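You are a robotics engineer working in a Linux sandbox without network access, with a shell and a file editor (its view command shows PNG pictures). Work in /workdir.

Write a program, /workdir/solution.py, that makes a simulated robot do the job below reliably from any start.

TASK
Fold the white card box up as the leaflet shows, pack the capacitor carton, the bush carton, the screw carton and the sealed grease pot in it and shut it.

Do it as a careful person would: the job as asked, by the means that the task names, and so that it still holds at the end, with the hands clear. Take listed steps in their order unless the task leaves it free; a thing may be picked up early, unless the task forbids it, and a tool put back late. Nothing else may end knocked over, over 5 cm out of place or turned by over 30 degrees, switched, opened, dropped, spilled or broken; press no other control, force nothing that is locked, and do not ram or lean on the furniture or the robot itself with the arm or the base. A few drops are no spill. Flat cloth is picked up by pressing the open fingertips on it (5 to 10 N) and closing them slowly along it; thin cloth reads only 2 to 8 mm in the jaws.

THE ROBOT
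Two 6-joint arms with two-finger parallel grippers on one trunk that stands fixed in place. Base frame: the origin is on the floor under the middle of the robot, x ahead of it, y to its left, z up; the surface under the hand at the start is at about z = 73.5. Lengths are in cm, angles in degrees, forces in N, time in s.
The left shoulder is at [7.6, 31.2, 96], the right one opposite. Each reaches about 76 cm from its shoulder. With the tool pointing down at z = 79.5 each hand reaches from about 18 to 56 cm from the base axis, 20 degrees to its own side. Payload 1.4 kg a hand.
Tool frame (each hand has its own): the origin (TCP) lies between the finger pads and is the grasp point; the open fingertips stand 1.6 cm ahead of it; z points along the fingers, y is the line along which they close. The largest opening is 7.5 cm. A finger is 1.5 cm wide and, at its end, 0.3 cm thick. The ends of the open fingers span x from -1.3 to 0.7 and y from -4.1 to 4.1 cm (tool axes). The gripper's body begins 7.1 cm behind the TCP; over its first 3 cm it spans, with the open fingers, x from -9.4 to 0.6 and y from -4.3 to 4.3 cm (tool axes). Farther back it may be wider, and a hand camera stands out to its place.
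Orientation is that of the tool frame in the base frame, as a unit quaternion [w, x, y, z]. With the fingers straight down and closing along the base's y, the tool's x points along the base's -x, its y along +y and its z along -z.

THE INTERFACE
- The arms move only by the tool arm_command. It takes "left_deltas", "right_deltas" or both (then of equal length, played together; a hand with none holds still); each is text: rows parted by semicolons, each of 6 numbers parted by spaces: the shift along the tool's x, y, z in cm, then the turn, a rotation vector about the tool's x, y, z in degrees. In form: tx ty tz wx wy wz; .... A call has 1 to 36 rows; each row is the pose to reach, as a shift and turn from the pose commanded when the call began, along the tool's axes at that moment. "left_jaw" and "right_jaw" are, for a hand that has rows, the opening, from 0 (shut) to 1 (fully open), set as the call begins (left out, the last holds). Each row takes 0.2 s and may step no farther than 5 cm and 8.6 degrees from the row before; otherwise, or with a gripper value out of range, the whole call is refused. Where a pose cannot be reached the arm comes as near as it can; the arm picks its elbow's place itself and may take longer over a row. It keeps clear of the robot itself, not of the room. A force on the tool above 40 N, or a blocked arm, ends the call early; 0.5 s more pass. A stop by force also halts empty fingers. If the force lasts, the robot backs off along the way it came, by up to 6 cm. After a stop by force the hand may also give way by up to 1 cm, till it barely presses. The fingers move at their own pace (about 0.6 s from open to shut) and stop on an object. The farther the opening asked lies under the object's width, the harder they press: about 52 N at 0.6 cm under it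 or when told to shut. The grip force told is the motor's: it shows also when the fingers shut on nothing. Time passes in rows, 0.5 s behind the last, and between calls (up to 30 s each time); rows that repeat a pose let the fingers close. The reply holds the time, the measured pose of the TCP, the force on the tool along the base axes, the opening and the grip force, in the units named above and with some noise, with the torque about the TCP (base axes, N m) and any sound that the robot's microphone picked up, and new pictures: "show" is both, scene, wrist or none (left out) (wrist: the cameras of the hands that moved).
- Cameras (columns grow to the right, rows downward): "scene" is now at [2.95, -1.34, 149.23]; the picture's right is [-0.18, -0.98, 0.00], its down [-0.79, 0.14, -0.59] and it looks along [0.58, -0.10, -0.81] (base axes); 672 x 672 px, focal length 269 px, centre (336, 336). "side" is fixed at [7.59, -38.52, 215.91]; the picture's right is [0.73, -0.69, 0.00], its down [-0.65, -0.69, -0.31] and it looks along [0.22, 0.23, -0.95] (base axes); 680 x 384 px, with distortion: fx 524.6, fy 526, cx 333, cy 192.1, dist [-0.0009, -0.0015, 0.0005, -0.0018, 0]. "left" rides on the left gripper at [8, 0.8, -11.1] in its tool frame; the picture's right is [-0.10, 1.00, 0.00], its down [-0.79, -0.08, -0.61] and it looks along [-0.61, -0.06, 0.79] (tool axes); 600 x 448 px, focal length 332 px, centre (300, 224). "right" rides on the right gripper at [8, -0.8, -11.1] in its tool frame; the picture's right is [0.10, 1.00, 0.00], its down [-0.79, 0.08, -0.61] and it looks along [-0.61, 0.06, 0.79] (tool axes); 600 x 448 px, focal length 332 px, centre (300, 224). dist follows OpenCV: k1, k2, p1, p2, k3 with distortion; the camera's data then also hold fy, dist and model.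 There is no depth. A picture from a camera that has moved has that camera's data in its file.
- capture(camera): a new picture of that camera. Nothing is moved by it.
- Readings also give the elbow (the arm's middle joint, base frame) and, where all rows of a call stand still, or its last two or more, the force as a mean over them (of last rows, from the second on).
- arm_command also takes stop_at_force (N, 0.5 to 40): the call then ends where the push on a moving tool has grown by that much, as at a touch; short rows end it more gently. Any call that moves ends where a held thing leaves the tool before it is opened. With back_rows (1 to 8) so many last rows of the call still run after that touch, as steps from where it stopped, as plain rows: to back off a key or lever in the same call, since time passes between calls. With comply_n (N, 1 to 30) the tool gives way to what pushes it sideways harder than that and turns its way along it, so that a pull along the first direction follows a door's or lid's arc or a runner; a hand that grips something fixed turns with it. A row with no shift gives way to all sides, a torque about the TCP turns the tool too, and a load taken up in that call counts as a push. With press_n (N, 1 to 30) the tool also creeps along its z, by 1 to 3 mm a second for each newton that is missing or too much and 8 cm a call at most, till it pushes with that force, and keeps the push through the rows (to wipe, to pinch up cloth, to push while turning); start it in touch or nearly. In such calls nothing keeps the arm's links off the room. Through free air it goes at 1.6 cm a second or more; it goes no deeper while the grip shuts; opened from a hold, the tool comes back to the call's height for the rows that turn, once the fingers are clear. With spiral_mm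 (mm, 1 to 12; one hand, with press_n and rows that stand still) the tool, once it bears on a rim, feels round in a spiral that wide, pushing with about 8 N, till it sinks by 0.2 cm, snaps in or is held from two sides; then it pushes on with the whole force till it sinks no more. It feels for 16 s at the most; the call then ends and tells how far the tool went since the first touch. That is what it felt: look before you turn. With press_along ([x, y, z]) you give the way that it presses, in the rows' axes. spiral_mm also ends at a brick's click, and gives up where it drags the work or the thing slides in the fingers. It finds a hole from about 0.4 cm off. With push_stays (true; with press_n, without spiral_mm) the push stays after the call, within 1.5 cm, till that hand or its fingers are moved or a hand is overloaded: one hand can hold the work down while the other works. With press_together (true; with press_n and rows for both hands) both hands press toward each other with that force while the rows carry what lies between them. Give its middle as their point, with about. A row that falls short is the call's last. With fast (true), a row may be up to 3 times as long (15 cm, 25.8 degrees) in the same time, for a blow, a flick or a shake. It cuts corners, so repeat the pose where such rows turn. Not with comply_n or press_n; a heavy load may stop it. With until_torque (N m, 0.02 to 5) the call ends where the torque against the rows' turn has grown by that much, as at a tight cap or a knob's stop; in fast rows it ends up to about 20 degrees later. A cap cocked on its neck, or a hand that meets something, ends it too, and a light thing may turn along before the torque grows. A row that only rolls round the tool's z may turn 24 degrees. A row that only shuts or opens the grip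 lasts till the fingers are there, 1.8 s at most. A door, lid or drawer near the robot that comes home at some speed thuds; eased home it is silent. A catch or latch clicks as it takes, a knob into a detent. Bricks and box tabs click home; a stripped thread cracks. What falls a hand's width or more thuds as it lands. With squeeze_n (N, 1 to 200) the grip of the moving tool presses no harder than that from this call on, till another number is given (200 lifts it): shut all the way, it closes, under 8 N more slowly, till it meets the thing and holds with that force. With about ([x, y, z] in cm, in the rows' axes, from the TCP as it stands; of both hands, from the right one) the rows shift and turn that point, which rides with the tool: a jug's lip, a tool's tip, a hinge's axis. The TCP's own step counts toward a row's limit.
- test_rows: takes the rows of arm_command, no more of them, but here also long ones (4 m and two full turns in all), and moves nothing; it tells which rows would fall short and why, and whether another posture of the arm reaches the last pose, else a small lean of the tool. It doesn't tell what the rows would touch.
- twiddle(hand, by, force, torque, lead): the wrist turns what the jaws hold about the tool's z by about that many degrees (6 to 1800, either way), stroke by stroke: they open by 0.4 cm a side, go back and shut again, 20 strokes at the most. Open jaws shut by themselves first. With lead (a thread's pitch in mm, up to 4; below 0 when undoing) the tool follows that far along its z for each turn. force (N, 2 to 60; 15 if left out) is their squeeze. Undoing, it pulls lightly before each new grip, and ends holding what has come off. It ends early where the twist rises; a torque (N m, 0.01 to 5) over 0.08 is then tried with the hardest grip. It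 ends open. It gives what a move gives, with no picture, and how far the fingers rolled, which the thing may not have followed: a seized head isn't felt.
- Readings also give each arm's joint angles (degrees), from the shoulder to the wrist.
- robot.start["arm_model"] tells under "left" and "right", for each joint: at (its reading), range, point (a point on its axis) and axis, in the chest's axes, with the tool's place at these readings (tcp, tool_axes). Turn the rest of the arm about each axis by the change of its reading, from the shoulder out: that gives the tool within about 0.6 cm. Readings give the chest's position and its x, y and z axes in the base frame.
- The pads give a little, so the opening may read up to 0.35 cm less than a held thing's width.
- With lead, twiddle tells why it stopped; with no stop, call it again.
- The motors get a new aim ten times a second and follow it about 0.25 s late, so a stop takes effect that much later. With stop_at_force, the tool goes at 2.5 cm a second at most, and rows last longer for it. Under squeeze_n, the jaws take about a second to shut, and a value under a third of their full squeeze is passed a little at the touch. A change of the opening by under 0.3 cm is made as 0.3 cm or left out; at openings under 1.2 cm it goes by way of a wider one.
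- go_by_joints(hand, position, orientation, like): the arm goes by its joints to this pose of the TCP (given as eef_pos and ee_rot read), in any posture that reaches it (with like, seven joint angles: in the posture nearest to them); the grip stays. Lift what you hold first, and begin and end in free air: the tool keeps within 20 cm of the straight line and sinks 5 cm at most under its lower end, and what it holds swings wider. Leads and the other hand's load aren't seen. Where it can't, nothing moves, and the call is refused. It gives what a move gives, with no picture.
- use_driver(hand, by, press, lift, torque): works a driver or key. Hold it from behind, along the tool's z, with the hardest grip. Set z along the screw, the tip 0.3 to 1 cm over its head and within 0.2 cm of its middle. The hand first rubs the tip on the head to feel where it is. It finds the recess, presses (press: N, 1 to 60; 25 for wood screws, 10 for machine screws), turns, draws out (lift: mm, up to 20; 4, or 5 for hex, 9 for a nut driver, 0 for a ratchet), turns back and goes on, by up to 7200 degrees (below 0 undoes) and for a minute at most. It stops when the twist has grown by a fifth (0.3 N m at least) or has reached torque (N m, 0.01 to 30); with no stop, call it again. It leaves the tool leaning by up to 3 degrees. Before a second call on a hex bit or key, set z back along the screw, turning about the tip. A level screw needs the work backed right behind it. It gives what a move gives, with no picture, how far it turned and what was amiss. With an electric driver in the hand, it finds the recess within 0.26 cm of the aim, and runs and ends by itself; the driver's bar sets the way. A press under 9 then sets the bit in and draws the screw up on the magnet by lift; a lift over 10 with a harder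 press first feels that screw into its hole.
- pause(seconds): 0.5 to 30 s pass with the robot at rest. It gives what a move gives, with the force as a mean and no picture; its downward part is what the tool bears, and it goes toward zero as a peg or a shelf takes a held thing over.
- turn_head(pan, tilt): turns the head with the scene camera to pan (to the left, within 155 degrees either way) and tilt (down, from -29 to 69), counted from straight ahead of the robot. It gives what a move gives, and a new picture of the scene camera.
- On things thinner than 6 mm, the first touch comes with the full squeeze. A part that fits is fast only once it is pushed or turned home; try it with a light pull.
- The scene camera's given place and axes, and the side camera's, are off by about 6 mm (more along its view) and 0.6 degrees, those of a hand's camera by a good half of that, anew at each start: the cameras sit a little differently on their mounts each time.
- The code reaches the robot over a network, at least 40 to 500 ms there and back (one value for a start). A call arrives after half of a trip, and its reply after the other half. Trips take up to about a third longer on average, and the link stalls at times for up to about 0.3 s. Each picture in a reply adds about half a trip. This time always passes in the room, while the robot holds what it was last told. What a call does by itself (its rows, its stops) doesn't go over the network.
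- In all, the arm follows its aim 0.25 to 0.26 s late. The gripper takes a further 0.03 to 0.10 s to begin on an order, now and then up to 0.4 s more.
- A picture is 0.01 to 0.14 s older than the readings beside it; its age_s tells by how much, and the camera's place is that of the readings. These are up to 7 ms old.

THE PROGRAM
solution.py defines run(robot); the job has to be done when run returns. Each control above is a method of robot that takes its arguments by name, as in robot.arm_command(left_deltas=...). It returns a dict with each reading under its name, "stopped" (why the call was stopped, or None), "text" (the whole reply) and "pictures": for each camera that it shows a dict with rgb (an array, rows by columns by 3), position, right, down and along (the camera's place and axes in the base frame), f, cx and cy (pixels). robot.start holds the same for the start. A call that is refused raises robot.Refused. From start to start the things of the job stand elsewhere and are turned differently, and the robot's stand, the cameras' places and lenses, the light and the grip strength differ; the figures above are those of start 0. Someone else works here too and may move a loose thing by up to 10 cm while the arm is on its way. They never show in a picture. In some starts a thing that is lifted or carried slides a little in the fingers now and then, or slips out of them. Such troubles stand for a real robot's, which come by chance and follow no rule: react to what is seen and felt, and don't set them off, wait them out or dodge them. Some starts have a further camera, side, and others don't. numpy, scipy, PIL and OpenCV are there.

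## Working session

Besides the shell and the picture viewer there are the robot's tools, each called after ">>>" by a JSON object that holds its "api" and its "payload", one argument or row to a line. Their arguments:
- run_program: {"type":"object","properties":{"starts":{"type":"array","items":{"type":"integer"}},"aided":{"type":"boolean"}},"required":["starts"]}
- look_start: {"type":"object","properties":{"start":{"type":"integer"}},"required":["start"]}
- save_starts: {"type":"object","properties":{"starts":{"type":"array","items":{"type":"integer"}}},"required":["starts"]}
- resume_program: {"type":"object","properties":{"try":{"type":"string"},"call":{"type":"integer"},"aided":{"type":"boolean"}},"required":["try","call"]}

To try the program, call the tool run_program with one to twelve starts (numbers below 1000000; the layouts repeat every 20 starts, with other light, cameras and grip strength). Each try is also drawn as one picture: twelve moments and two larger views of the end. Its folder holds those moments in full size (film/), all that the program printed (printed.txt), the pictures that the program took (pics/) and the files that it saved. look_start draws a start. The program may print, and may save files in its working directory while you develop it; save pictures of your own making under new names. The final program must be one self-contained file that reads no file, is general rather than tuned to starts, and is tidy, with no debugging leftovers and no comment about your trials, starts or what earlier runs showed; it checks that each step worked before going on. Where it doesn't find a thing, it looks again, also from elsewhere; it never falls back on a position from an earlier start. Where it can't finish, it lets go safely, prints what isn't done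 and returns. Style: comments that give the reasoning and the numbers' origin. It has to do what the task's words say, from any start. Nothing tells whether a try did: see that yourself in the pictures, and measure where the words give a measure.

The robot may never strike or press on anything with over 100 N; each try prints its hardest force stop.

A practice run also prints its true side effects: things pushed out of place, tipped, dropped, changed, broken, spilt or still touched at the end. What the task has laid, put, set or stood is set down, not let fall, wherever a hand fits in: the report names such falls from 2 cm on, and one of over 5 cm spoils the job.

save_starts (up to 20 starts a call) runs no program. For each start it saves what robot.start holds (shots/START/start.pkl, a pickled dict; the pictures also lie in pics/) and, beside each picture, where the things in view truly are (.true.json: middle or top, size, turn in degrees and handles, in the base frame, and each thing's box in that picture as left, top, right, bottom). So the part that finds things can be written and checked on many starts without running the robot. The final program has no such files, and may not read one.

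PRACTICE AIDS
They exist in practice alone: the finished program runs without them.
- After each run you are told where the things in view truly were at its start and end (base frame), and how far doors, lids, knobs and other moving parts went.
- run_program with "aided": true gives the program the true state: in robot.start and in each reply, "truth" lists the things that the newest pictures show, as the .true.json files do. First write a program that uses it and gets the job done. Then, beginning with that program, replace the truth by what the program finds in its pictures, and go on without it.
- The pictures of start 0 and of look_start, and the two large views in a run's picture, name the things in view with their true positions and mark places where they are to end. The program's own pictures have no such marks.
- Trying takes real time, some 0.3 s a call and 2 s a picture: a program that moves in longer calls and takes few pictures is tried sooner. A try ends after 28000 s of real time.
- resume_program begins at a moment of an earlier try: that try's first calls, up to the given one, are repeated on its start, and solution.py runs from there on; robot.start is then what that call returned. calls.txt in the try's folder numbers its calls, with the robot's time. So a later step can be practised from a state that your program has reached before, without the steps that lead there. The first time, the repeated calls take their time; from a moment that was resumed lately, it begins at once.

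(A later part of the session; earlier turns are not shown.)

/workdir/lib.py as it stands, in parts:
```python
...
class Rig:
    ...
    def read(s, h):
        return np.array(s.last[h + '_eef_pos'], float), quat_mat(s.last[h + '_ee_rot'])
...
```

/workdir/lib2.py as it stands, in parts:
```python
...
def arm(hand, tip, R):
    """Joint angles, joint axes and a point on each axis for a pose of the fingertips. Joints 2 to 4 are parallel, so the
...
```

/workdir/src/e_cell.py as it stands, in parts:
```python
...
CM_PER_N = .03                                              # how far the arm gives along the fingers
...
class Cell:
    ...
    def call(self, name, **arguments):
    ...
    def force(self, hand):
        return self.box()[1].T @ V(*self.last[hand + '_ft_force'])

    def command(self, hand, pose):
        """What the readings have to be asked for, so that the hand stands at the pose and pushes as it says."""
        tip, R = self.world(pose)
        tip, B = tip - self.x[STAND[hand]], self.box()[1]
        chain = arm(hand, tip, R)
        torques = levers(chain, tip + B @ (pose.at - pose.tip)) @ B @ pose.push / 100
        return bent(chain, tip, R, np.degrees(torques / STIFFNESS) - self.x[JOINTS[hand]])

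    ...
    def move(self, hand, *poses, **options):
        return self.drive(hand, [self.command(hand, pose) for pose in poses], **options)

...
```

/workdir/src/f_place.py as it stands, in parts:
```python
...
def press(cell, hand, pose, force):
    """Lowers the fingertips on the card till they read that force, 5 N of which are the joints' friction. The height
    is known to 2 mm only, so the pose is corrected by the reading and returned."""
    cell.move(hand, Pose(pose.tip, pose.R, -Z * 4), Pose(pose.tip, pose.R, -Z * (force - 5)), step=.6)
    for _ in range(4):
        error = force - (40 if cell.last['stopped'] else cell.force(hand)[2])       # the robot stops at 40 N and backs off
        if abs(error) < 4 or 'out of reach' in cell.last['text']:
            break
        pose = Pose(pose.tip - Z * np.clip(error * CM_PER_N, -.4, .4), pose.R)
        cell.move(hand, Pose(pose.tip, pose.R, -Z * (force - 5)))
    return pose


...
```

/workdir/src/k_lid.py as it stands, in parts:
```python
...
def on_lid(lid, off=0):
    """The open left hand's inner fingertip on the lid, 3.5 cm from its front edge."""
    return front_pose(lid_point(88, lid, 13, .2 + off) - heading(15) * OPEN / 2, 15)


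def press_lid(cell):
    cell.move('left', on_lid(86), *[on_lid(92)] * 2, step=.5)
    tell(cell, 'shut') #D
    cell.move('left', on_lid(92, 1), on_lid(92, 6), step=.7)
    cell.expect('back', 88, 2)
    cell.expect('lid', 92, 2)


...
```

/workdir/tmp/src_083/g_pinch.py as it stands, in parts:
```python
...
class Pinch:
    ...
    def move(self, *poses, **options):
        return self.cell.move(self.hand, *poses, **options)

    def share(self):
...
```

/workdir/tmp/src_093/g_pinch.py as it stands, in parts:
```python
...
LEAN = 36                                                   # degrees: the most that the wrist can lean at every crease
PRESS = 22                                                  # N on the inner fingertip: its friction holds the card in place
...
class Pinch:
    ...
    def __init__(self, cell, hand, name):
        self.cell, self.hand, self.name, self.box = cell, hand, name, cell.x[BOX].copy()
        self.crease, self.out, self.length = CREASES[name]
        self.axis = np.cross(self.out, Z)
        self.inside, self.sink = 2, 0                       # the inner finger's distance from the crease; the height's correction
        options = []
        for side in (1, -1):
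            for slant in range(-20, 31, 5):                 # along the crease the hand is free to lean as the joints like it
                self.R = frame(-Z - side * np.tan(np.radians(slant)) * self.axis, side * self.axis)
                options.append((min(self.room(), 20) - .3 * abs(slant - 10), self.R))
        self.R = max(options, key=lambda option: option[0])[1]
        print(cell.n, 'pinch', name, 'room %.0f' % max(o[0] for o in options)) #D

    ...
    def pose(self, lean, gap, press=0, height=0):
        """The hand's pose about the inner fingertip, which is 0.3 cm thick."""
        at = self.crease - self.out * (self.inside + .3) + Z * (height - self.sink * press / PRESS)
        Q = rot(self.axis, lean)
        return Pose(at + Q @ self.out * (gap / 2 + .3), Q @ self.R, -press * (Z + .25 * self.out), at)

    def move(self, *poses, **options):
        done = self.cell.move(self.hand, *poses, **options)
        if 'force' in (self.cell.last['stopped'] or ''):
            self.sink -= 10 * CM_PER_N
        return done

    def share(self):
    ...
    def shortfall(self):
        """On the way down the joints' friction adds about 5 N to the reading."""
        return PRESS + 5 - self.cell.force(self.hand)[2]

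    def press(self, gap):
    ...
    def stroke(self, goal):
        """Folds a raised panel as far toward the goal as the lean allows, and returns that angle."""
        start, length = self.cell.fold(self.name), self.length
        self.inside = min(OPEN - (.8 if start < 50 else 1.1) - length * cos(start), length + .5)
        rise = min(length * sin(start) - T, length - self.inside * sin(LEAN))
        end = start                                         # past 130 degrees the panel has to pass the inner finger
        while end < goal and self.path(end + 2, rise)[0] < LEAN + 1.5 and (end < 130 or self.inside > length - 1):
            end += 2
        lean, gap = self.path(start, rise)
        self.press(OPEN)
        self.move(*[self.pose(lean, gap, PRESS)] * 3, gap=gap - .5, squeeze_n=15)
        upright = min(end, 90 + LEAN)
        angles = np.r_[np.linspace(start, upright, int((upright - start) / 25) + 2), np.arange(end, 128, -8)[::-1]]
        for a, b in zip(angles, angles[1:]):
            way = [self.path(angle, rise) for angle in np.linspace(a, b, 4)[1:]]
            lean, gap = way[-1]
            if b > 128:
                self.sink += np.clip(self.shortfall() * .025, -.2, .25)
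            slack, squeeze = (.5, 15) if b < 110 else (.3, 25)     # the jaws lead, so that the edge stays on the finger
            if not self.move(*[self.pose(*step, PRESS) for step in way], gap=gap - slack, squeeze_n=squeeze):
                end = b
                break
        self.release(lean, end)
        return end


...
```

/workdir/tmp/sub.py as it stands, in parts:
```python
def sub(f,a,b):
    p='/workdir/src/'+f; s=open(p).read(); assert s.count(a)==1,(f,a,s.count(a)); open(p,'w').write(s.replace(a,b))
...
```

```bash
cd /workdir && cp -r src tmp/src_099 && cat > tmp/e1.py <<'EOF'
exec(open('/workdir/tmp/sub.py').read())
sub('g_pinch.py', """        self.inside, self.sink = 2, 0                       # the inner finger's distance from the crease; the height's correction
""", """        self.inside = 2                                     # the inner finger's distance from the crease
        self.sink, self.rock = 0, 0                         # corrections of the height: for any lean, and for the full lean
""")
sub('g_pinch.py', """        at = self.crease - self.out * (self.inside + .3) + Z * (height - self.sink * press / PRESS)
""", """        height += (self.rock * lean / LEAN - self.sink) * press / PRESS
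        at = self.crease - self.out * (self.inside + .3) + Z * height
""")
sub('g_pinch.py', """        done = self.cell.move(self.hand, *poses, **options)
        if 'force' in (self.cell.last['stopped'] or ''):
            self.sink -= 10 * CM_PER_N
        return done
""", """        return self.cell.move(self.hand, *poses, **options)
""")
sub('g_pinch.py', """        return PRESS + 5 - self.cell.force(self.hand)[2]
""", """        return PRESS + 5 - self.cell.bearing(self.hand)
""")
sub('g_pinch.py', """            if b > 128:
                self.sink += np.clip(self.shortfall() * .025, -.2, .25)
""", """            self.sink += np.clip(.025 * (self.shortfall() if b > 128 else min(self.shortfall() + 2, 0)), -.2, .25)
""")
sub('g_pinch.py', """                end = b
                break
""", """                end, self.rock = b, self.rock + .2 * (self.shortfall() < -10)
                break
""")
sub('e_cell.py', """    def command(self, hand, pose):
""", """    def bearing(self, hand):
        \"\"\"The force with which the hand bore down at the end of the last call. At 40 N the robot stops and backs off.\"\"\"
        return 40 if 'force' in (self.last['stopped'] or '') else self.force(hand)[2]

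    def command(self, hand, pose):
""")
sub('f_place.py', """        error = force - (40 if cell.last['stopped'] else cell.force(hand)[2])       # the robot stops at 40 N and backs off
""", """        error = force - cell.bearing(hand)
""")
sub('k_lid.py', """    cell.move('left', on_lid(86), *[on_lid(92)] * 2, step=.5)
""", """    \"\"\"The lid comes to its stop at 92 degrees. Aiming 2 degrees past that makes up for the soft arm.\"\"\"
    cell.move('left', on_lid(86), *[on_lid(94)] * 2, step=.5)
""")
EOF
python3 tmp/e1.py && ./b.sh && cat src/h_ears.py src/i_front.py
```

```text
# ---------------------------------------------------------------------------------------------------------------------
# Leaflet steps 2 and 3: side walls and ears
# ---------------------------------------------------------------------------------------------------------------------

WING_PLACE = V(42, -20, 180)                                # here the right wrist can lean over both wings and the far wall
FRONT_PLACE = V(40.7, -19.5, 180)                           # here the right hand reaches all four ears, and the left the front


def fold_side_walls(cell):
    """A wall has to be bent to about 160 degrees to rest nearly upright. The first one also becomes the handle by which
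    the card is turned, for the near wall is within the wrist's reach only with the card turned to about 165 degrees."""
    park(cell, 'left')
    calibrate(cell, 'right')
    if not cell.calibrated['left'] and not is_standing(cell):   # the flat card gives the fingertips a white ground
        place(cell, WING_PLACE)
        park(cell, 'right')
        calibrate(cell, 'left')
        park(cell, 'left')
    for wall, spot in (('far', WING_PLACE), ('near', V(44, -18, 165))):
        if cell.fold(wall) < 75:
            pinch_up(cell, wall, 82, 162, spot)


def pin(cell, hand, pose, force):
    """Holds the card down on the table with the shut fingers."""
    approach(cell, hand, lambda: Pose(pose.tip + 8 * Z, pose.R), gap=0)
    cell.move(hand, Pose(pose.tip + 2.5 * Z, pose.R))
    press(cell, hand, pose, force)
    print(cell.n, 'pin', hand, cell.force(hand), cell.pose(hand).tip) #D


def unpin(cell, hand, pose):
    cell.move(hand, Pose(pose.tip, pose.R, -Z * 4), Pose(pose.tip + Z * 2, pose.R), step=.8)


def fold_ear(cell, wall, end, hand='right'):
    """One finger sweeps the ear round from outside. Then the jaws take ear and wall between them and squeeze the ear
    to about 160 degrees, from where it springs back to a right angle."""
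    name = wall + ' ' + end
    out, along = CREASES[wall][1], (-Y if end == 'front' else Y)
    gap, slant, first = (4, .36, -24) if end == 'front' else (6, 0, -38)   # in front, the other hand leaves less room
    R = frame(-Z + slant * along, -along)

    def pose(finger, angle, radius, height, hinge=9.4):
        """The inner (1) or outer (-1) fingertip at that angle and radius from the ear's crease."""
        tip = (out * (hinge - radius * sin(angle) - finger * gap / 2) + Z * height
               + along * (8.33 + radius * cos(angle) + slant * max(3.5 - height, 0)))
        return cell.eased(hand, Pose(tip, R), 8)

    def sweep(*poses, **options):
        if not cell.move(hand, *poses, **options):
            raise Trouble('the hand was held up at the %s ear' % name)

    cell.travel(hand, pose(1, first, 5.4, 7.5), height=8, gap=gap, squeeze_n=15)
    cell.loosen(.2, .5)
    cell.look(hand)
    if cell.fold(name) < 45:
        sweep(pose(1, first, 5.4, 1.1), *[pose(1, angle, 4.6 - angle / 200, 1.1) for angle in np.linspace(0, 105, 10)],
              pose(1, 90, 4.4, 1.5), pose(1, 50, 4.6, 2), pose(1, 40, 4.8, 7.5), step=1.5)
        cell.expect(name, 55, 8)
    gap = 6
    last = pose(-1, 135, 4, 2.6, 9.15)
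    sweep(pose(-1, 18, 4.6, 7.5, 9.7), *[pose(-1, angle, 4.2, 2.6, 9.7) for angle in range(18, 110, 18)], last, gap=gap, step=2)
    cell.move(hand, *[last] * 5, gap=1.4 if end == 'front' else 1.1)
    cell.move(hand, *[last] * 4, pose(-1, 135, 4, 5.5, 9.15), pose(-1, 100, 3, 8, 9.15), gap=gap)
    cell.expect(wall, cell.fold(wall), 4)
    cell.expect(name, 88, 8)


def fold_ears(cell):
    """The left hand holds the card down, at the end away from the ears that the right one works on."""
    holds = {'back': Pose(V(2, -7.2, T), frame(-Z + .5 * Y, X)), 'front': Pose(V(3, -18, T), frame(-Z + .9 * Y, X))}
    park(cell, 'left')
    for attempt in range(3):
        todo = {end: [wall for wall in ('near', 'far') if cell.fold(wall + ' ' + end) < 80] for end in holds}
        if not any(todo.values()):
            return
        place(cell, FRONT_PLACE, [(1.5, -22.5)])
        for end in filter(todo.get, holds):
            cell.travel('right', cell.upright('right', V(0, 16, 10)), height=10)
            pin(cell, 'left', holds[end], 20)
            for wall in todo[end]:
                fold_ear(cell, wall, end)
            cell.travel('right', cell.upright('right', V(0, 16, 10)), height=10)
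            unpin(cell, 'left', holds[end])
        park(cell, 'left')
        for ear in [wall + ' ' + end for end in holds for wall in todo[end]]:
            measure(cell, ear, cell.fold(ear))
    if min(cell.fold(name) for name in HINGES if name.endswith((' front', ' back'))) < 70:
        raise Trouble('an ear does not stay in')


# ---------------------------------------------------------------------------------------------------------------------
# Leaflet steps 4 to 6: the front wall is rolled over the ears
# ---------------------------------------------------------------------------------------------------------------------

FLOOR_PIN = Pose(V(3.3, 2, T), frame(-Z - .42 * Y, X))      # leans back from the left hand, its flare clear of the back ears


def square_wall(cell, wall, hand='right'):
    """A crease rests anywhere within 3.5 degrees of its set, so a wall that was last pushed upright stays 7 degrees steeper.
    That matters: under 78 degrees, the ear's corner jams the inner wall."""
    *_, side, slant = best_wall_grip(cell, hand, [(wall, 91)], [cell.x])
    above, grip = wall_grip(wall, 86, side, slant, 4.5), wall_grip(wall, 91, side, slant)
    approach(cell, hand, lambda: above, height=9, gap=4, squeeze_n=15)
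    cell.move(hand, grip, step=1.5)
    cell.move(hand, *[grip] * 4, gap=0)
    cell.move(hand, *[grip] * 4, above, gap=3.5, step=1.5)
    cell.loosen(.3, 1)
    cell.expect(wall, 83, 3)


def strip(front, top, inner, along):
    """The point so far down the inner wall, on its outer face, with the three creases at these angles."""
    point = V(0, -8.65, T / 2)
    for length, angle in ((5.32, front), (.67, front + top), (along, front + top + inner)):
        point = point + length * V(0, -cos(angle), sin(angle))
    return point - T / 2 * V(0, sin(angle), cos(angle))


def leaning(lead, lean, gap=0):
    """The leading finger's tip at a point, the hand leaning out of the box."""
    return Pose(lead + 2 * X - V(0, cos(lean), sin(lean)) * gap / 2, rot(X, lean) @ frame(-Z - .5 * X, X))


def say(cell, t, hand='left'): #D
    PICS and cell.picture(hand); p = cell.pose(hand); y = p.R[:, 1] * np.sign(p.R[1, 1]) #D
    print(cell.n, t, 'lead', (p.tip + y * cell.gap(hand) / 2)[1:], 'g', cell.gap(hand), cell.force(hand).round(), ' '.join('%s %.0f' % (short(n), cell.true.get(n, -1)) for n in ('front', 'top', 'inner', 'near', 'far', 'near front', 'far front'))) #D
    cell.keep() #D


def raise_front(cell, hand='left'):
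    """Takes the hooked inner wall and lifts the front wall by it, so that it rests high enough for a finger to get under it."""
    def holding(front, slope, along=2.2):
        return leaning(strip(front, 3, slope - front - 3, along) + T / 2 * V(0, sin(slope), cos(slope)), 90 - slope)

    cell.travel(hand, holding(0, cell.fold('inner'), 8), gap=2.4, squeeze_n=30)
    cell.loosen(.2, .5)
    cell.look(hand)
    say(cell, 'hover') #D
    hook, push = cell.fold('inner'), V(0, 0, 3)
    cell.move(hand, holding(0, hook, 6.5), holding(0, hook), step=1.5)
    cell.move(hand, *[holding(0, hook)] * 5, gap=0)
    for front in (12, 24, 36, 48, 58, 66, 73, 73):
        push = cell.follow(hand, holding(front, min(hook + front, 88)), push)
    say(cell, 'up') #D
    cell.move(hand, holding(58, 88), *[holding(36, 85)] * 3, step=1)
    cell.move(hand, *[holding(36, 85)] * 3, holding(36, 85, 8), gap=3)
    cell.settle(hand)
    cell.expect('front', 36, 6)
    say(cell, 'let go') #D


def roll_front(cell, hand='left'):
    """The leading finger pushes the inner wall over the ears and down inside, while the other one keeps the front wall up.
    The front wall must stay short of upright till the inner wall is past the ears, or it would push them flat."""
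    push = V(0, 1, 0)

    def go(pose, gap=None, tries=3):
        nonlocal push
        for _ in range(tries):
            push = cell.follow(hand, pose, push, gap)
            if np.linalg.norm((cell.pose(hand).tip - pose.tip)[1:]) < .25:
                break

    # The steps: the front wall's angle, that of the top and the inner wall together, the hand's lean, the play in the jaws.
    if cell.fold('inner') < 80:
        cell.move(hand, leaning(V(0, -18, 11), 30, 5.3), *[leaning(V(0, -16.5, 6.8), 40, 5.3)] * 2, gap=5.3, squeeze_n=30)
        for creases, lean in (((38, 4, 54), 40), ((52, 6, 62), 40), ((64, 7, 68), 33), ((72, 7, 73), 25)):
            go(leaning(strip(*creases, 3.6), lean, 5.3), tries=2)
        top, steps = 9, [(74, 90, 16, .6), (75, 102, 9, .4)]
    else:                                                   # it has been rolled before and has sprung back half way
        cell.travel(hand, leaning(V(0, -13, 12), 38, OPEN), gap=OPEN, squeeze_n=30)
        cell.move(hand, leaning(V(0, -10, 8.2), 38, OPEN), step=1.5)
        top, steps = 27, [(52, 94, 38, .5), (64, 94, 30, .2), (74, 96, 20, .2), (75, 104, 12, .2)]
    say(cell, 'roll') #D
    for front, hook, lean, play in steps + [(76, 114, 4, .4), (80, 126, 2, .3), (85, 138, 0, .1), (88, 152, 0, .1)]:
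        top = max(top, hook - 127)                          # past 127 degrees it is the top's crease that gives
        lead = strip(front, top, hook - top, min(hook / 24, 4.3))
        gap = ((lead[1] + 8.65) * sin(front) + (lead[2] - T / 2) * cos(front) + T / 2) / sin(front + lean) + play
        go(leaning(lead, lean, gap), gap)
        say(cell, '%d %d %s' % (front, hook, push.round())) #D
        if cell.force(hand)[2] > 30:
            raise Trouble('the inner wall jams on an ear')


def close_walls(cell, hand='left'):
    """Squeezes the inner wall flat against the ears, and eases off so that the hand comes to rest without a load."""
    grip = leaning(V(0, -7.85, 2), 0, .95)
    for _ in range(3):
        cell.move(hand, *[grip] * 4, gap=0, squeeze_n=40)
        if cell.gap(hand) < 1.1:                            # front wall, ear and inner wall together are 0.95 cm thick
            break
    say(cell, 'shut') #D
    cell.move(hand, *[grip] * 4, gap=1.25)
    cell.settle(hand)
    cell.move(hand, grip, grip)


def press_home(cell):
    """The right hand presses the wall's top down with the level flare of its fingers. The left one holds the walls
    together, and eases and squeezes in turn so that the two tabs slip into their slots. Tells whether both clicked."""
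    for name, angle in (('front', 90), ('top', 80), ('inner', 180), ('near', 89), ('far', 89), ('near front', 90), ('far front', 90)):
        cell.expect(name, angle, 1)
    hold = leaning(V(2.2, -7.85, 1.3), 0, .95)
    ridge = Pose(V(-6.2, -9.2, 5.8), frame(-Z - .75 * Y - .1 * X, -Y))
    cell.move('left', hold, hold, step=.5)
    unpin(cell, 'right', FLOOR_PIN)
    cell.move('right', Pose(FLOOR_PIN.tip + 8 * Z, FLOOR_PIN.R), Pose(V(-6, 3, 10), frame(-Z - .5 * Y - .1 * X, X - Y)),
              Pose(V(-6, 1, 10), ridge.R), Pose(ridge.tip + 2 * Z, ridge.R))
    cell.settle('right')
    cell.move('right', ridge, step=.7)
    for attempt in range(10):
        cell.move('left', *[hold] * 4, gap=0, squeeze_n=(10, 14, 8, 20)[attempt % 4])
        ridge = press(cell, 'right', ridge, min(27 + 2 * attempt, 32))
        too_close = 'other arm' in cell.last['text']
        say(cell, 'pressed %d %s %s' % (cell.clicks, cell.pose('right').tip, cell.force('right').round())) #D
        cell.move('left', *[hold] * 4, gap=1.3, squeeze_n=30)
        say(cell, 'eased %d' % cell.clicks) #D
        if cell.clicks >= 2:
            break
        if too_close and hold.tip[0] < 5:                   # the robot keeps its hands apart, so they move apart along the wall
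            hold, ridge = Pose(hold.tip + X, hold.R), Pose(ridge.tip - .3 * X, ridge.R)
            cell.move('left', hold, hold, step=.5)
            cell.move('right', Pose(ridge.tip + 2 * Z, ridge.R), ridge, step=1)
    cell.move('right', Pose(ridge.tip, ridge.R, -4 * Z), Pose(ridge.tip + 3 * Z, ridge.R), Pose(V(-6.5, 1, 10), ridge.R))
    cell.move('left', *[hold] * 3, Pose(hold.tip + V(1, 0, 7.7), hold.R), gap=4)
    say(cell, 'open') #D
    return cell.clicks >= 2


def fold_front(cell):
    """The inner wall is first creased into a hook on the table. Unhooked, it would be the front wall's crease that gives
    under the push, till the ears are flattened."""
    park(cell, 'left')
    if cell.fold('front') > 25:                             # a try that failed has left it flat, hooked, sprung back or nearly home
        cell.travel('right', cell.upright('right', V(4, -7, 13)), gap=OPEN)
        cell.recognise('right', ('front', 'top', 'inner'), ((0, 2, 48), (38, 4, 52), (42, 15, 75), (50, 28, 100), (88, 65, 178)))
    flat, rolled_in = cell.fold('front') < 25, cell.fold('inner') > 150
    if flat:
        pinch_up(cell, 'inner', 44, 98, FRONT_PLACE)
    place(cell, FRONT_PLACE, slack=1.5)
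    for wall in () if rolled_in else ('far', 'near'):
        square_wall(cell, wall)
    pin(cell, 'right', FLOOR_PIN, 22)
    print(cell.n, cell.state()) #D
    if flat:
        raise_front(cell)
    if rolled_in:
        cell.travel('left', leaning(V(0, -6, 8), 0, 4.5), gap=4.5)
        cell.move('left', leaning(V(0, -6, 2), 0, 4.5), step=1.5)
    else:
        roll_front(cell)
    close_walls(cell)
    if not press_home(cell):
        raise Trouble('the tabs did not click')
```

```bash
cd /workdir && cat src/a_head.py src/b_kin.py src/c_model.py
```

```text
"""Folds a flat card mailer box, packs four things in it and shuts it, with two light arms.

The card is modelled as rigid panels on creases. Its pose, the angle of each crease and the errors of the two arms are
one estimate, which every picture of a hand's camera updates by the card's cut edges. All work is laid out in the box
frame: the origin is the middle of the box's floor on the table, Y points to the lid, and X to the side wall that is
nearer to the robot once the card has been brought into place. Lengths are in cm, angles in degrees, forces in N.
"""
import re

import cv2
import numpy as np
from scipy.spatial.transform import Rotation

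TABLE = 73.5                                                # height of the table's top
X, Y, Z = np.eye(3)


class Trouble(Exception):
    """A step did not have the effect that it should have."""


def V(*components):
    return np.array(components, float)


def unit(vector):
    return vector / np.linalg.norm(vector)


def cos(degrees):
    return np.cos(np.radians(degrees))


def sin(degrees):
    return np.sin(np.radians(degrees))


def wrap(degrees):
    return (degrees + 180) % 360 - 180


def turn(vector):
    """The matrix of a rotation vector in degrees."""
    return cv2.Rodrigues(np.radians(V(*vector)))[0]


def rot(axis, degrees):
    return turn(unit(axis) * degrees)


def turn_between(A, B):
    """The rotation vector in degrees, in A's axes, that takes A to B."""
    return np.degrees(Rotation.from_matrix(A.T @ B).as_rotvec())


def frame(z, x):
    """Axes with z as given and x as near to the given one as that allows."""
    z = unit(z)
    x = unit(x - z * (x @ z))
    return np.column_stack([x, np.cross(z, x), z])


# ---------------------------------------------------------------------------------------------------------------------
# The arms. Lengths and ranges are those of robot.start['arm_model'], the ranges cut by 2 degrees.
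# ---------------------------------------------------------------------------------------------------------------------

HANDS = ('left', 'right')
SIDE = {'left': -1, 'right': 1}
ARM_BASE = {hand: V(6, -30 * SIDE[hand], 96) for hand in HANDS}
UPPER_ARM, FOREARM, WRIST_LINK = 26.4, 25.23, 7.4
LIMITS = np.array([[-148, 173], [-88, 118], [20, 175], [-88, 88], [2, 178], [-118, 118]], float)
STIFFNESS = V(300, 280, 250, 17, 17, 13)                    # N m per radian, from how far each joint gives under a push
OPEN = 7.5
TIP = V(.2, 0, 1.6)                                         # from the TCP to the point between the fingertips, in tool axes
WRIST = V(4.4, 0, 16.65) + TIP                              # from the fifth joint to that point
# Sections through a finger, from the tip up: tool z, the flaring edge's x, thickness. The straight edge is at x = 0.7.
FINGER = [(1.6, -.4, .3), (-1.0, -3.4, .7), (-4.8, -9.4, 2.0), (-7.5, -9.4, 2.2)]


def arm(hand, tip, R):
    """Joint angles, joint axes and a point on each axis for a pose of the fingertips. Joints 2 to 4 are parallel, so the
    arm lies in one upright plane. Beyond the reach, the elbow's angle runs out of its range in step with what is missing."""
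    side, base = SIDE[hand], ARM_BASE[hand]
    wrist, z = tip - R @ WRIST, R[:, 2]
    ahead = unit((wrist - base) * (1, 1, 0))
    across = np.cross(Z, ahead)
    link = unit(z - across * (z @ across))
    shoulder, fourth, fifth = base + 2 * ahead, wrist - WRIST_LINK * link, np.cross(across, link)
    out, up = (fourth - shoulder) @ ahead, (fourth - shoulder)[2]
    c = (out ** 2 + up ** 2 - UPPER_ARM ** 2 - FOREARM ** 2) / (2 * UPPER_ARM * FOREARM)
    bend = np.degrees(np.arccos(np.clip(c, -1, 1)))
    q1 = side * np.degrees(np.arctan2(ahead[1], ahead[0]))
    q2 = np.degrees(np.arctan2(out, up) - np.arctan2(FOREARM * sin(bend), UPPER_ARM + FOREARM * c))
    q3 = bend + 13.77 - 100 * max(c - 1, 0)                 # the forearm is cranked by 13.77 degrees
    q4 = wrap(np.degrees(np.arctan2(link @ ahead, link[2])) - q2 - q3)
    q5 = 90 - side * np.degrees(np.arcsin(np.clip(z @ across, -1, 1)))
    q6 = side * np.degrees(np.arctan2(np.cross(fifth, R[:, 0]) @ z, fifth @ R[:, 0]))
    elbow = shoulder + UPPER_ARM * (ahead * sin(q2) + Z * cos(q2))
    return (V(q1, q2, q3, q4, q5, q6), np.array([Z, across, across, across, fifth, z]),
            np.array([base, shoulder, elbow, fourth, wrist, wrist]))


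def bent(chain, tip, R, degrees):
    """The pose after each joint of the chain has turned by so many degrees."""
    for axis, point, angle in list(zip(chain[1], chain[2], degrees))[::-1]:
        Q = turn(axis * angle)
        tip, R = point + Q @ (tip - point), Q @ R
    return tip, R


def levers(chain, point):
    """How far a point on the hand moves per radian of each joint; also each joint's torque per newton at that point."""
    return np.cross(chain[1], point - chain[2])


def margin(hand, tip, R):
    """Degrees to the nearest joint limit. The wrist also has to stay 9 cm ahead of the robot's mount, which ends at x = 15."""
    angles, _, points = arm(hand, tip, R)
    return min((angles - LIMITS[:, 0]).min(), (LIMITS[:, 1] - angles).min(), (points[5, 0] - 24) * 4)


def rolled(hand, tip, z, roll):
    """Tool axes with z as given and the last joint at about roll."""
    R = frame(z, (ARM_BASE[hand] - tip) * (1, 1, 0))
    for _ in range(4):
        R = rot(z, (roll - arm(hand, tip, R)[0][5]) * SIDE[hand]) @ R
    return R


# ---------------------------------------------------------------------------------------------------------------------
# The card. Its cutting pattern is that of the flat blank as the hand cameras measure it.
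# ---------------------------------------------------------------------------------------------------------------------

T = .28                                                     # the card's thickness


def mirrored(half):
    return half + [(-x, y) for x, y in half[::-1]]


def build_panels():
    """Each panel's outline on the flat blank, the panel that it hangs on, and a point and the axis of its crease."""
    panels = {}

    def add(name, parent, pivot, axis, outline):
        points = np.array(outline, float)
        if cv2.contourArea(points.astype('f'), oriented=True) < 0:
            points = points[::-1]
        panels[name] = dict(parent=parent, pivot=V(*pivot, T / 2), axis=V(*axis, 0), outline=points)

    add('floor', None, (0, 0), (1, 0), mirrored([(9.15, -8.65), (9.15, 8.65)]))
    add('front', 'floor', (0, -8.65), (-1, 0), mirrored([(9.15, -13.97), (9.15, -8.65)]))
    add('top', 'front', (0, -13.97), (-1, 0), mirrored([(8.8, -14.64), (8.8, -13.97)]))
    add('inner', 'top', (0, -14.64), (-1, 0),
        mirrored([(3.3, -19.83), (3.5, -20.13), (6.5, -20.13), (6.7, -19.83), (8.8, -19.83), (8.8, -14.64)]))
    add('back', 'floor', (0, 8.65), (1, 0), mirrored([(9.15, 8.65), (9.15, 13.9)]))
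    add('lid', 'back', (0, 13.9), (1, 0), mirrored([(8.75, 13.9), (8.75, 30.35)]))
    add('flap', 'lid', (0, 30.35), (1, 0), mirrored([(8.25, 30.35), (7.1, 34.8)]))
    wall = np.array([(9.15, -8.33), (14.5, -8.33), (14.5, 8.33), (9.15, 8.33)])
    ear = np.array([(9.45, 8.33), (14.3, 8.33), (14.3, 12.35), (13.3, 14.35), (9.45, 14.35)])
    wing = np.array([(8.75, 14.6), (9.5, 14.6), (11.2, 16.0), (12.25, 17.6), (13.25, 19.4), (13.25, 27.9), (8.75, 29.7)])
    for x, side in ((1, 'near'), (-1, 'far')):
        add(side, 'floor', (9.15 * x, 0), (0, -x), wall * (x, 1))
        for y, end in ((-1, ' front'), (1, ' back')):
            add(side + end, side, (11.9 * x, 8.33 * y), (y, 0), ear * (x, y))
        add(side + ' wing', 'lid', (8.75 * x, 22), (0, -x), wing * (x, 1))
    return panels


PANELS = build_panels()
NAMES = list(PANELS)
HINGES = NAMES[1:]
SLOTS = [np.array([(a, -8.2), (a, -7.72), (b, -7.72), (b, -8.2)]) for a, b in ((-6.7, -3.3), (3.3, 6.7))]
# The panels that are creased on the table: where the fingers work on the crease, the way the panel lies, and its length.
CREASES = {'far': (V(-9.15, 0, T), -X, 5.35), 'near': (V(9.15, 0, T), X, 5.35),
           'far wing': (V(-8.75, 23.5, T), -X, 4.5), 'near wing': (V(8.75, 23.5, T), X, 4.5),
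           'flap': (V(0, 30.35, T), Y, 4.45), 'inner': (V(1.5, -14.4, T), -Y, 5.43)}


def panel_poses(angles):
    """Turn and shift from the flat blank to the box frame for each panel. The wall's top is too narrow to be seen by
    itself, so the angle given for the inner wall is that of both creases together."""
    angles = dict(angles, inner=angles['inner'] - angles['top'])
    poses = {'floor': (np.eye(3), np.zeros(3))}
    for name in HINGES:
        panel = PANELS[name]
        (R0, t0), R = poses[panel['parent']], rot(panel['axis'], angles[name])
        poses[name] = R0 @ R, t0 + R0 @ (panel['pivot'] - R @ panel['pivot'])
    return poses


def panel_corners(angles):
    """Each panel's outline in the box frame."""
    return [PANELS[name]['outline'] @ R[:, :2].T + t for name, (R, t) in panel_poses(angles).items()]


def card_points(angles):
    """The corners of all panels and the middles of their sides, in the box frame."""
    outlines = panel_corners(angles)
    return np.vstack(outlines + [(corners + np.roll(corners, 1, 0)) / 2 for corners in outlines])


def draw_blank():
    """The flat blank at 1 mm a pixel, each pixel holding its panel's number or -1."""
    image = np.full((600, 320), -1, np.int16)
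    for number, name in enumerate(NAMES):
        cv2.fillPoly(image, [np.round((PANELS[name]['outline'] + (16, 22)) * 160).astype(np.int32)], number, shift=4)
    return image


BLANK = draw_blank()


def panel_at(xy):
    ij = np.round((np.clip(xy, -99, 99) + (16, 22)) * 10).astype(int)
    return BLANK[np.clip(ij[..., 1], 0, 599), np.clip(ij[..., 0], 0, 319)]


def cut_edges():
    """Points every 3.5 mm along the cut edges: their panels, places and directions. Creases are too faint to be of use."""
    rows = []
    outlines = [(number, PANELS[name]['outline'], False) for number, name in enumerate(NAMES)] + [(0, s, True) for s in SLOTS]
    for number, outline, is_slot in outlines:
        for a, b in zip(outline, np.roll(outline, -1, 0)):
            along = unit(b - a)
            for point in a + np.arange(.25, np.linalg.norm(b - a) - .2, .35)[:, None] * along:
                if is_slot or panel_at(point + .16 * V(along[1], -along[0])) < 0:
                    rows.append((number, *point, *along))
    rows = np.array(rows)
    return rows[:, 0].astype(int), rows[:, 1:3], rows[:, 3:5]


EDGE_PANEL, EDGE_XY, EDGE_DIR = cut_edges()
```

>>> {"api": "run_program", "payload": {
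  "starts": [133,134,135,136,137,138,139,140,141,142,143,152],
  "aided": true
}}

```text
start 133: the program ran to its end; ended at 1259 s after 707 calls; force stops 0; side effects: none; picture: runs/100_start133/film.png
truly, at the start (base frame, cm): white card box middle [33.8, -3.3, 73.6], turned -161.0 degrees; capacitor carton middle [43.5, 39.3, 75.8], turned -40.0 degrees; white card box inside top [33.9, -3.5, 73.8], turned -161.0 degrees; bush carton middle [45.1, 30.2, 75.7], turned -40.0 degrees; screw carton middle [36.5, 30.9, 75.6], turned -40.0 degrees; sealed grease pot middle [38.6, 22.5, 75.7], turned -40.0 degrees; white card box front wall middle [30.2, 7.4, 73.6], turned to -0.0 degrees (shut 90.0, open 0.0); white card box wall top middle [29.3, 10.2, 73.6], turned to -0.0 degrees (shut 90.0, open 0.0); white card box right front ear middle [19.1, 3.6, 73.6], turned to -0.0 degrees (shut 90.0, open 0.0); white card box inner wall middle [28.4, 13.0, 73.6], turned to -0.0 degrees (shut 90.0, open 0.0); white card box right side middle [22.6, -7.1, 73.6], turned to 0.0 degrees (shut 90.0, open 0.0); spares board middle [41.4, 31.3, 74.1], turned -40.0 degrees; white card box left front ear middle [41.5, 11.1, 73.6], turned to -0.0 degrees (shut 90.0, open 0.0); white card box left side middle [45.0, 0.4, 73.6], turned to 0.0 degrees (shut 90.0, open 0.0); white card box back wall middle [37.4, -14.1, 73.6], turned to -0.0 degrees (shut 90.0, open 0.0); white card box right back ear middle [26.2, -17.8, 73.6], turned to 0.0 degrees (shut 90.0, open 0.0)
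truly, at the end (base frame, cm): white card box middle [39.1, -8.4, 73.6], turned -177.0 degrees; capacitor carton middle [35.3, -6.1, 74.9], turned -27.0 degrees; white card box inside top [39.1, -8.6, 73.8], turned -177.0 degrees; bush carton middle [35.4, -12.8, 74.8], turned -13.0 degrees; screw carton middle [43.2, -5.4, 74.7], turned -87.0 degrees; sealed grease pot middle [42.7, -11.4, 74.9], turned -117.0 degrees; spares board middle [41.4, 31.3, 74.1], turned -40.0 degrees; white card box right back ear middle [33.3, -17.0, 76.3], turned to 89.7 degrees (shut 90.0, open 0.0); white card box back wall middle [39.6, -17.2, 76.3], turned to 87.7 degrees (shut 90.0, open 0.0); white card box left back ear middle [45.8, -16.4, 76.3], turned to 89.7 degrees (shut 90.0, open 0.0); white card box right lid wing middle [30.4, -9.3, 76.6], turned to 88.0 degrees (shut 90.0, open 0.0)
truly, parts that move: white card box front wall turns from 90 (shut) to 0 (open) degrees: -0 at the start, -0.1 to 90.6 on the way, 89.6 at the end; white card box wall top turns from 90 (shut) to 0 (open) degrees: -0 at the start, -0.1 to 82.1 on the way, 78.4 at the end; white card box right front ear turns from 90 (shut) to 0 (open) degrees: -0 at the start, -19.1 to 165.3 on the way, 89.6 at the end; white card box inner wall turns from 90 (shut) to 0 (open) degrees: -0 at the start, -0 to 125.3 on the way, 100.7 at the end; white card box right side turns from 90 (shut) to 0 (open) degrees: 0 at the start, 0 to 145.2 on the way, 89.5 at the end; white card box left front ear turns from 90 (shut) to 0 (open) degrees: -0 at the start, -24 to 165.1 on the way, 89.6 at the end; white card box left side turns from 90 (shut) to 0 (open) degrees: 0 at the start, 0 to 146.9 on the way, 88.9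 at the end; white card box back wall turns from 90 (shut) to 0 (open) degrees: -0 at the start, -1.4 to 90.5 on the way, 87.7 at the end

start 134: the program ran to its end; ended at 1342 s after 697 calls; force stops 0; side effects: none; picture: runs/100_start134/film.png
truly, at the start (base frame, cm): white card box middle [29.9, -13.0, 73.6], turned 179.0 degrees; capacitor carton middle [37.5, 19.1, 75.8], turned 103.0 degrees; white card box inside top [29.9, -13.1, 73.8], turned 179.0 degrees; bush carton middle [41.8, 27.3, 75.7], turned 103.0 degrees; screw carton middle [48.2, 21.6, 75.6], turned 103.0 degrees; sealed grease pot middle [51.5, 29.6, 75.7], turned 103.0 degrees; white card box front wall middle [30.1, -1.6, 73.6], turned to -0.0 degrees (shut 90.0, open 0.0); white card box wall top middle [30.1, 1.3, 73.6], turned to -0.0 degrees (shut 90.0, open 0.0); white card box inner wall middle [30.2, 4.3, 73.6], turned to -0.0 degrees (shut 90.0, open 0.0); white card box right front ear middle [18.3, -1.5, 73.6], turned to -0.0 degrees (shut 90.0, open 0.0); spares board middle [44.0, 24.2, 74.1], turned 103.0 degrees; white card box left front ear middle [41.9, -1.9, 73.6], turned to -0.0 degrees (shut 90.0, open 0.0); white card box right side middle [18.1, -12.8, 73.6], turned to -0.0 degrees (shut 90.0, open 0.0); white card box left side middle [41.7, -13.1, 73.6], turned to 0.0 degrees (shut 90.0, open 0.0); white card box back wall middle [29.8, -24.3, 73.6], turned to -0.0 degrees (shut 90.0, open 0.0); white card box right back ear middle [18.0, -24.0, 73.6], turned to 0.0 degrees (shut 90.0, open 0.0)
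truly, at the end (base frame, cm): white card box middle [38.9, -8.1, 73.6], turned -177.0 degrees; capacitor carton middle [34.9, -6.1, 74.9], turned 152.0 degrees; white card box inside top [38.9, -8.3, 73.8], turned -177.0 degrees; bush carton middle [35.2, -12.6, 74.8], turned 167.0 degrees; screw carton middle [43.1, -5.3, 74.7], turned 92.0 degrees; sealed grease pot middle [42.4, -11.3, 74.9], turned 61.0 degrees; spares board middle [44.0, 24.2, 74.1], turned 103.0 degrees; white card box right back ear middle [33.1, -16.7, 76.3], turned to 89.8 degrees (shut 90.0, open 0.0); white card box back wall middle [39.3, -16.9, 76.3], turned to 87.7 degrees (shut 90.0, open 0.0); white card box left back ear middle [45.6, -16.1, 76.3], turned to 89.7 degrees (shut 90.0, open 0.0); white card box right lid wing middle [30.3, -8.9, 76.7], turned to 90.1 degrees (shut 90.0, open 0.0)
truly, parts that move: white card box front wall turns from 90 (shut) to 0 (open) degrees: -0 at the start, -0.1 to 90.6 on the way, 89.6 at the end; white card box wall top turns from 90 (shut) to 0 (open) degrees: -0 at the start, -0.6 to 81 on the way, 77.4 at the end; white card box inner wall turns from 90 (shut) to 0 (open) degrees: -0 at the start, -0.1 to 125.4 on the way, 101.6 at the end; white card box right front ear turns from 90 (shut) to 0 (open) degrees: -0 at the start, -17.5 to 166.8 on the way, 89.6 at the end; white card box left front ear turns from 90 (shut) to 0 (open) degrees: -0 at the start, -19.3 to 164.6 on the way, 89.6 at the end; white card box right side turns from 90 (shut) to 0 (open) degrees: -0 at the start, -0 to 144.3 on the way, 89.5 at the end; white card box left side turns from 90 (shut) to 0 (open) degrees: 0 at the start, 0 to 145.3 on the way, 88.8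 at the end; white card box back wall turns from 90 (shut) to 0 (open) degrees: -0 at the start, -1.1 to 90.6 on the way, 87.7 at the end

start 135: the program ran to its end; ended at 1473 s after 799 calls; force stops 6, the hardest at 48 N; side effects: none; picture: runs/100_start135/film.png
truly, at the start (base frame, cm): white card box middle [49.1, -8.8, 73.6], turned -179.0 degrees; capacitor carton middle [37.7, 20.2, 75.8], turned 91.0 degrees; white card box inside top [49.1, -8.9, 73.8], turned -179.0 degrees; bush carton middle [43.6, 27.3, 75.7], turned 91.0 degrees; screw carton middle [48.7, 20.4, 75.6], turned 91.0 degrees; sealed grease pot middle [53.6, 27.5, 75.7], turned 91.0 degrees; white card box right side middle [37.3, -9.0, 73.6], turned to 0.0 degrees (shut 90.0, open 0.0); spares board middle [45.1, 23.9, 74.1], turned 91.0 degrees; white card box right front ear middle [37.1, 2.3, 73.6], turned to -0.0 degrees (shut 90.0, open 0.0); white card box right back ear middle [37.5, -20.2, 73.6], turned to 0.0 degrees (shut 90.0, open 0.0); white card box front wall middle [48.9, 2.6, 73.6], turned to -0.0 degrees (shut 90.0, open 0.0); white card box inner wall middle [48.8, 8.5, 73.6], turned to -0.0 degrees (shut 90.0, open 0.0); white card box wall top middle [48.8, 5.5, 73.6], turned to -0.0 degrees (shut 90.0, open 0.0); white card box back wall middle [49.3, -20.1, 73.6], turned to -0.0 degrees (shut 90.0, open 0.0); white card box right lid wing middle [38.7, -31.4, 73.6], turned to 0.0 degrees (shut 90.0, open 0.0); white card box left side middle [60.9, -8.6, 73.6], turned to 0.0 degrees (shut 90.0, open 0.0)
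truly, at the end (base frame, cm): white card box middle [39.3, -8.2, 73.6], turned -177.0 degrees; capacitor carton middle [35.4, -6.0, 74.9], turned 152.0 degrees; white card box inside top [39.4, -8.4, 73.8], turned -177.0 degrees; bush carton middle [35.6, -12.5, 74.8], turned 167.0 degrees; screw carton middle [43.5, -6.2, 74.7], turned 93.0 degrees; sealed grease pot middle [42.7, -12.0, 74.9], turned 96.0 degrees; white card box right back ear middle [33.5, -16.8, 76.3], turned to 89.5 degrees (shut 90.0, open 0.0); spares board middle [45.1, 23.9, 74.1], turned 91.0 degrees; white card box back wall middle [39.8, -17.0, 76.3], turned to 87.6 degrees (shut 90.0, open 0.0); white card box left back ear middle [46.0, -16.2, 76.3], turned to 89.7 degrees (shut 90.0, open 0.0); white card box right lid wing middle [30.6, -9.0, 76.9], turned to 88.0 degrees (shut 90.0, open 0.0)
truly, parts that move: white card box right side turns from 90 (shut) to 0 (open) degrees: 0 at the start, 0 to 140.7 on the way, 89.3 at the end; white card box right front ear turns from 90 (shut) to 0 (open) degrees: -0 at the start, -12.5 to 167.1 on the way, 89.6 at the end; white card box right back ear turns from 90 (shut) to 0 (open) degrees: 0 at the start, -12.4 to 167.8 on the way, 89.5 at the end; white card box front wall turns from 90 (shut) to 0 (open) degrees: -0 at the start, -0.1 to 90.6 on the way, 89.6 at the end; white card box inner wall turns from 90 (shut) to 0 (open) degrees: -0 at the start, -0 to 125.3 on the way, 101 at the end; white card box wall top turns from 90 (shut) to 0 (open) degrees: -0 at the start, -0.1 to 81.7 on the way, 78.1 at the end; white card box back wall turns from 90 (shut) to 0 (open) degrees: -0 at the start, -1 to 90.5 on the way, 87.6 at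 the end; white card box right lid wing turns from 90 (shut) to 0 (open) degrees: 0 at the start, 0 to 155.5 on the way, 88 at the end

start 136: the program ran to its end; ended at 1322 s after 746 calls; force stops 1, the hardest at 40 N; side effects: none; picture: runs/100_start136/film.png
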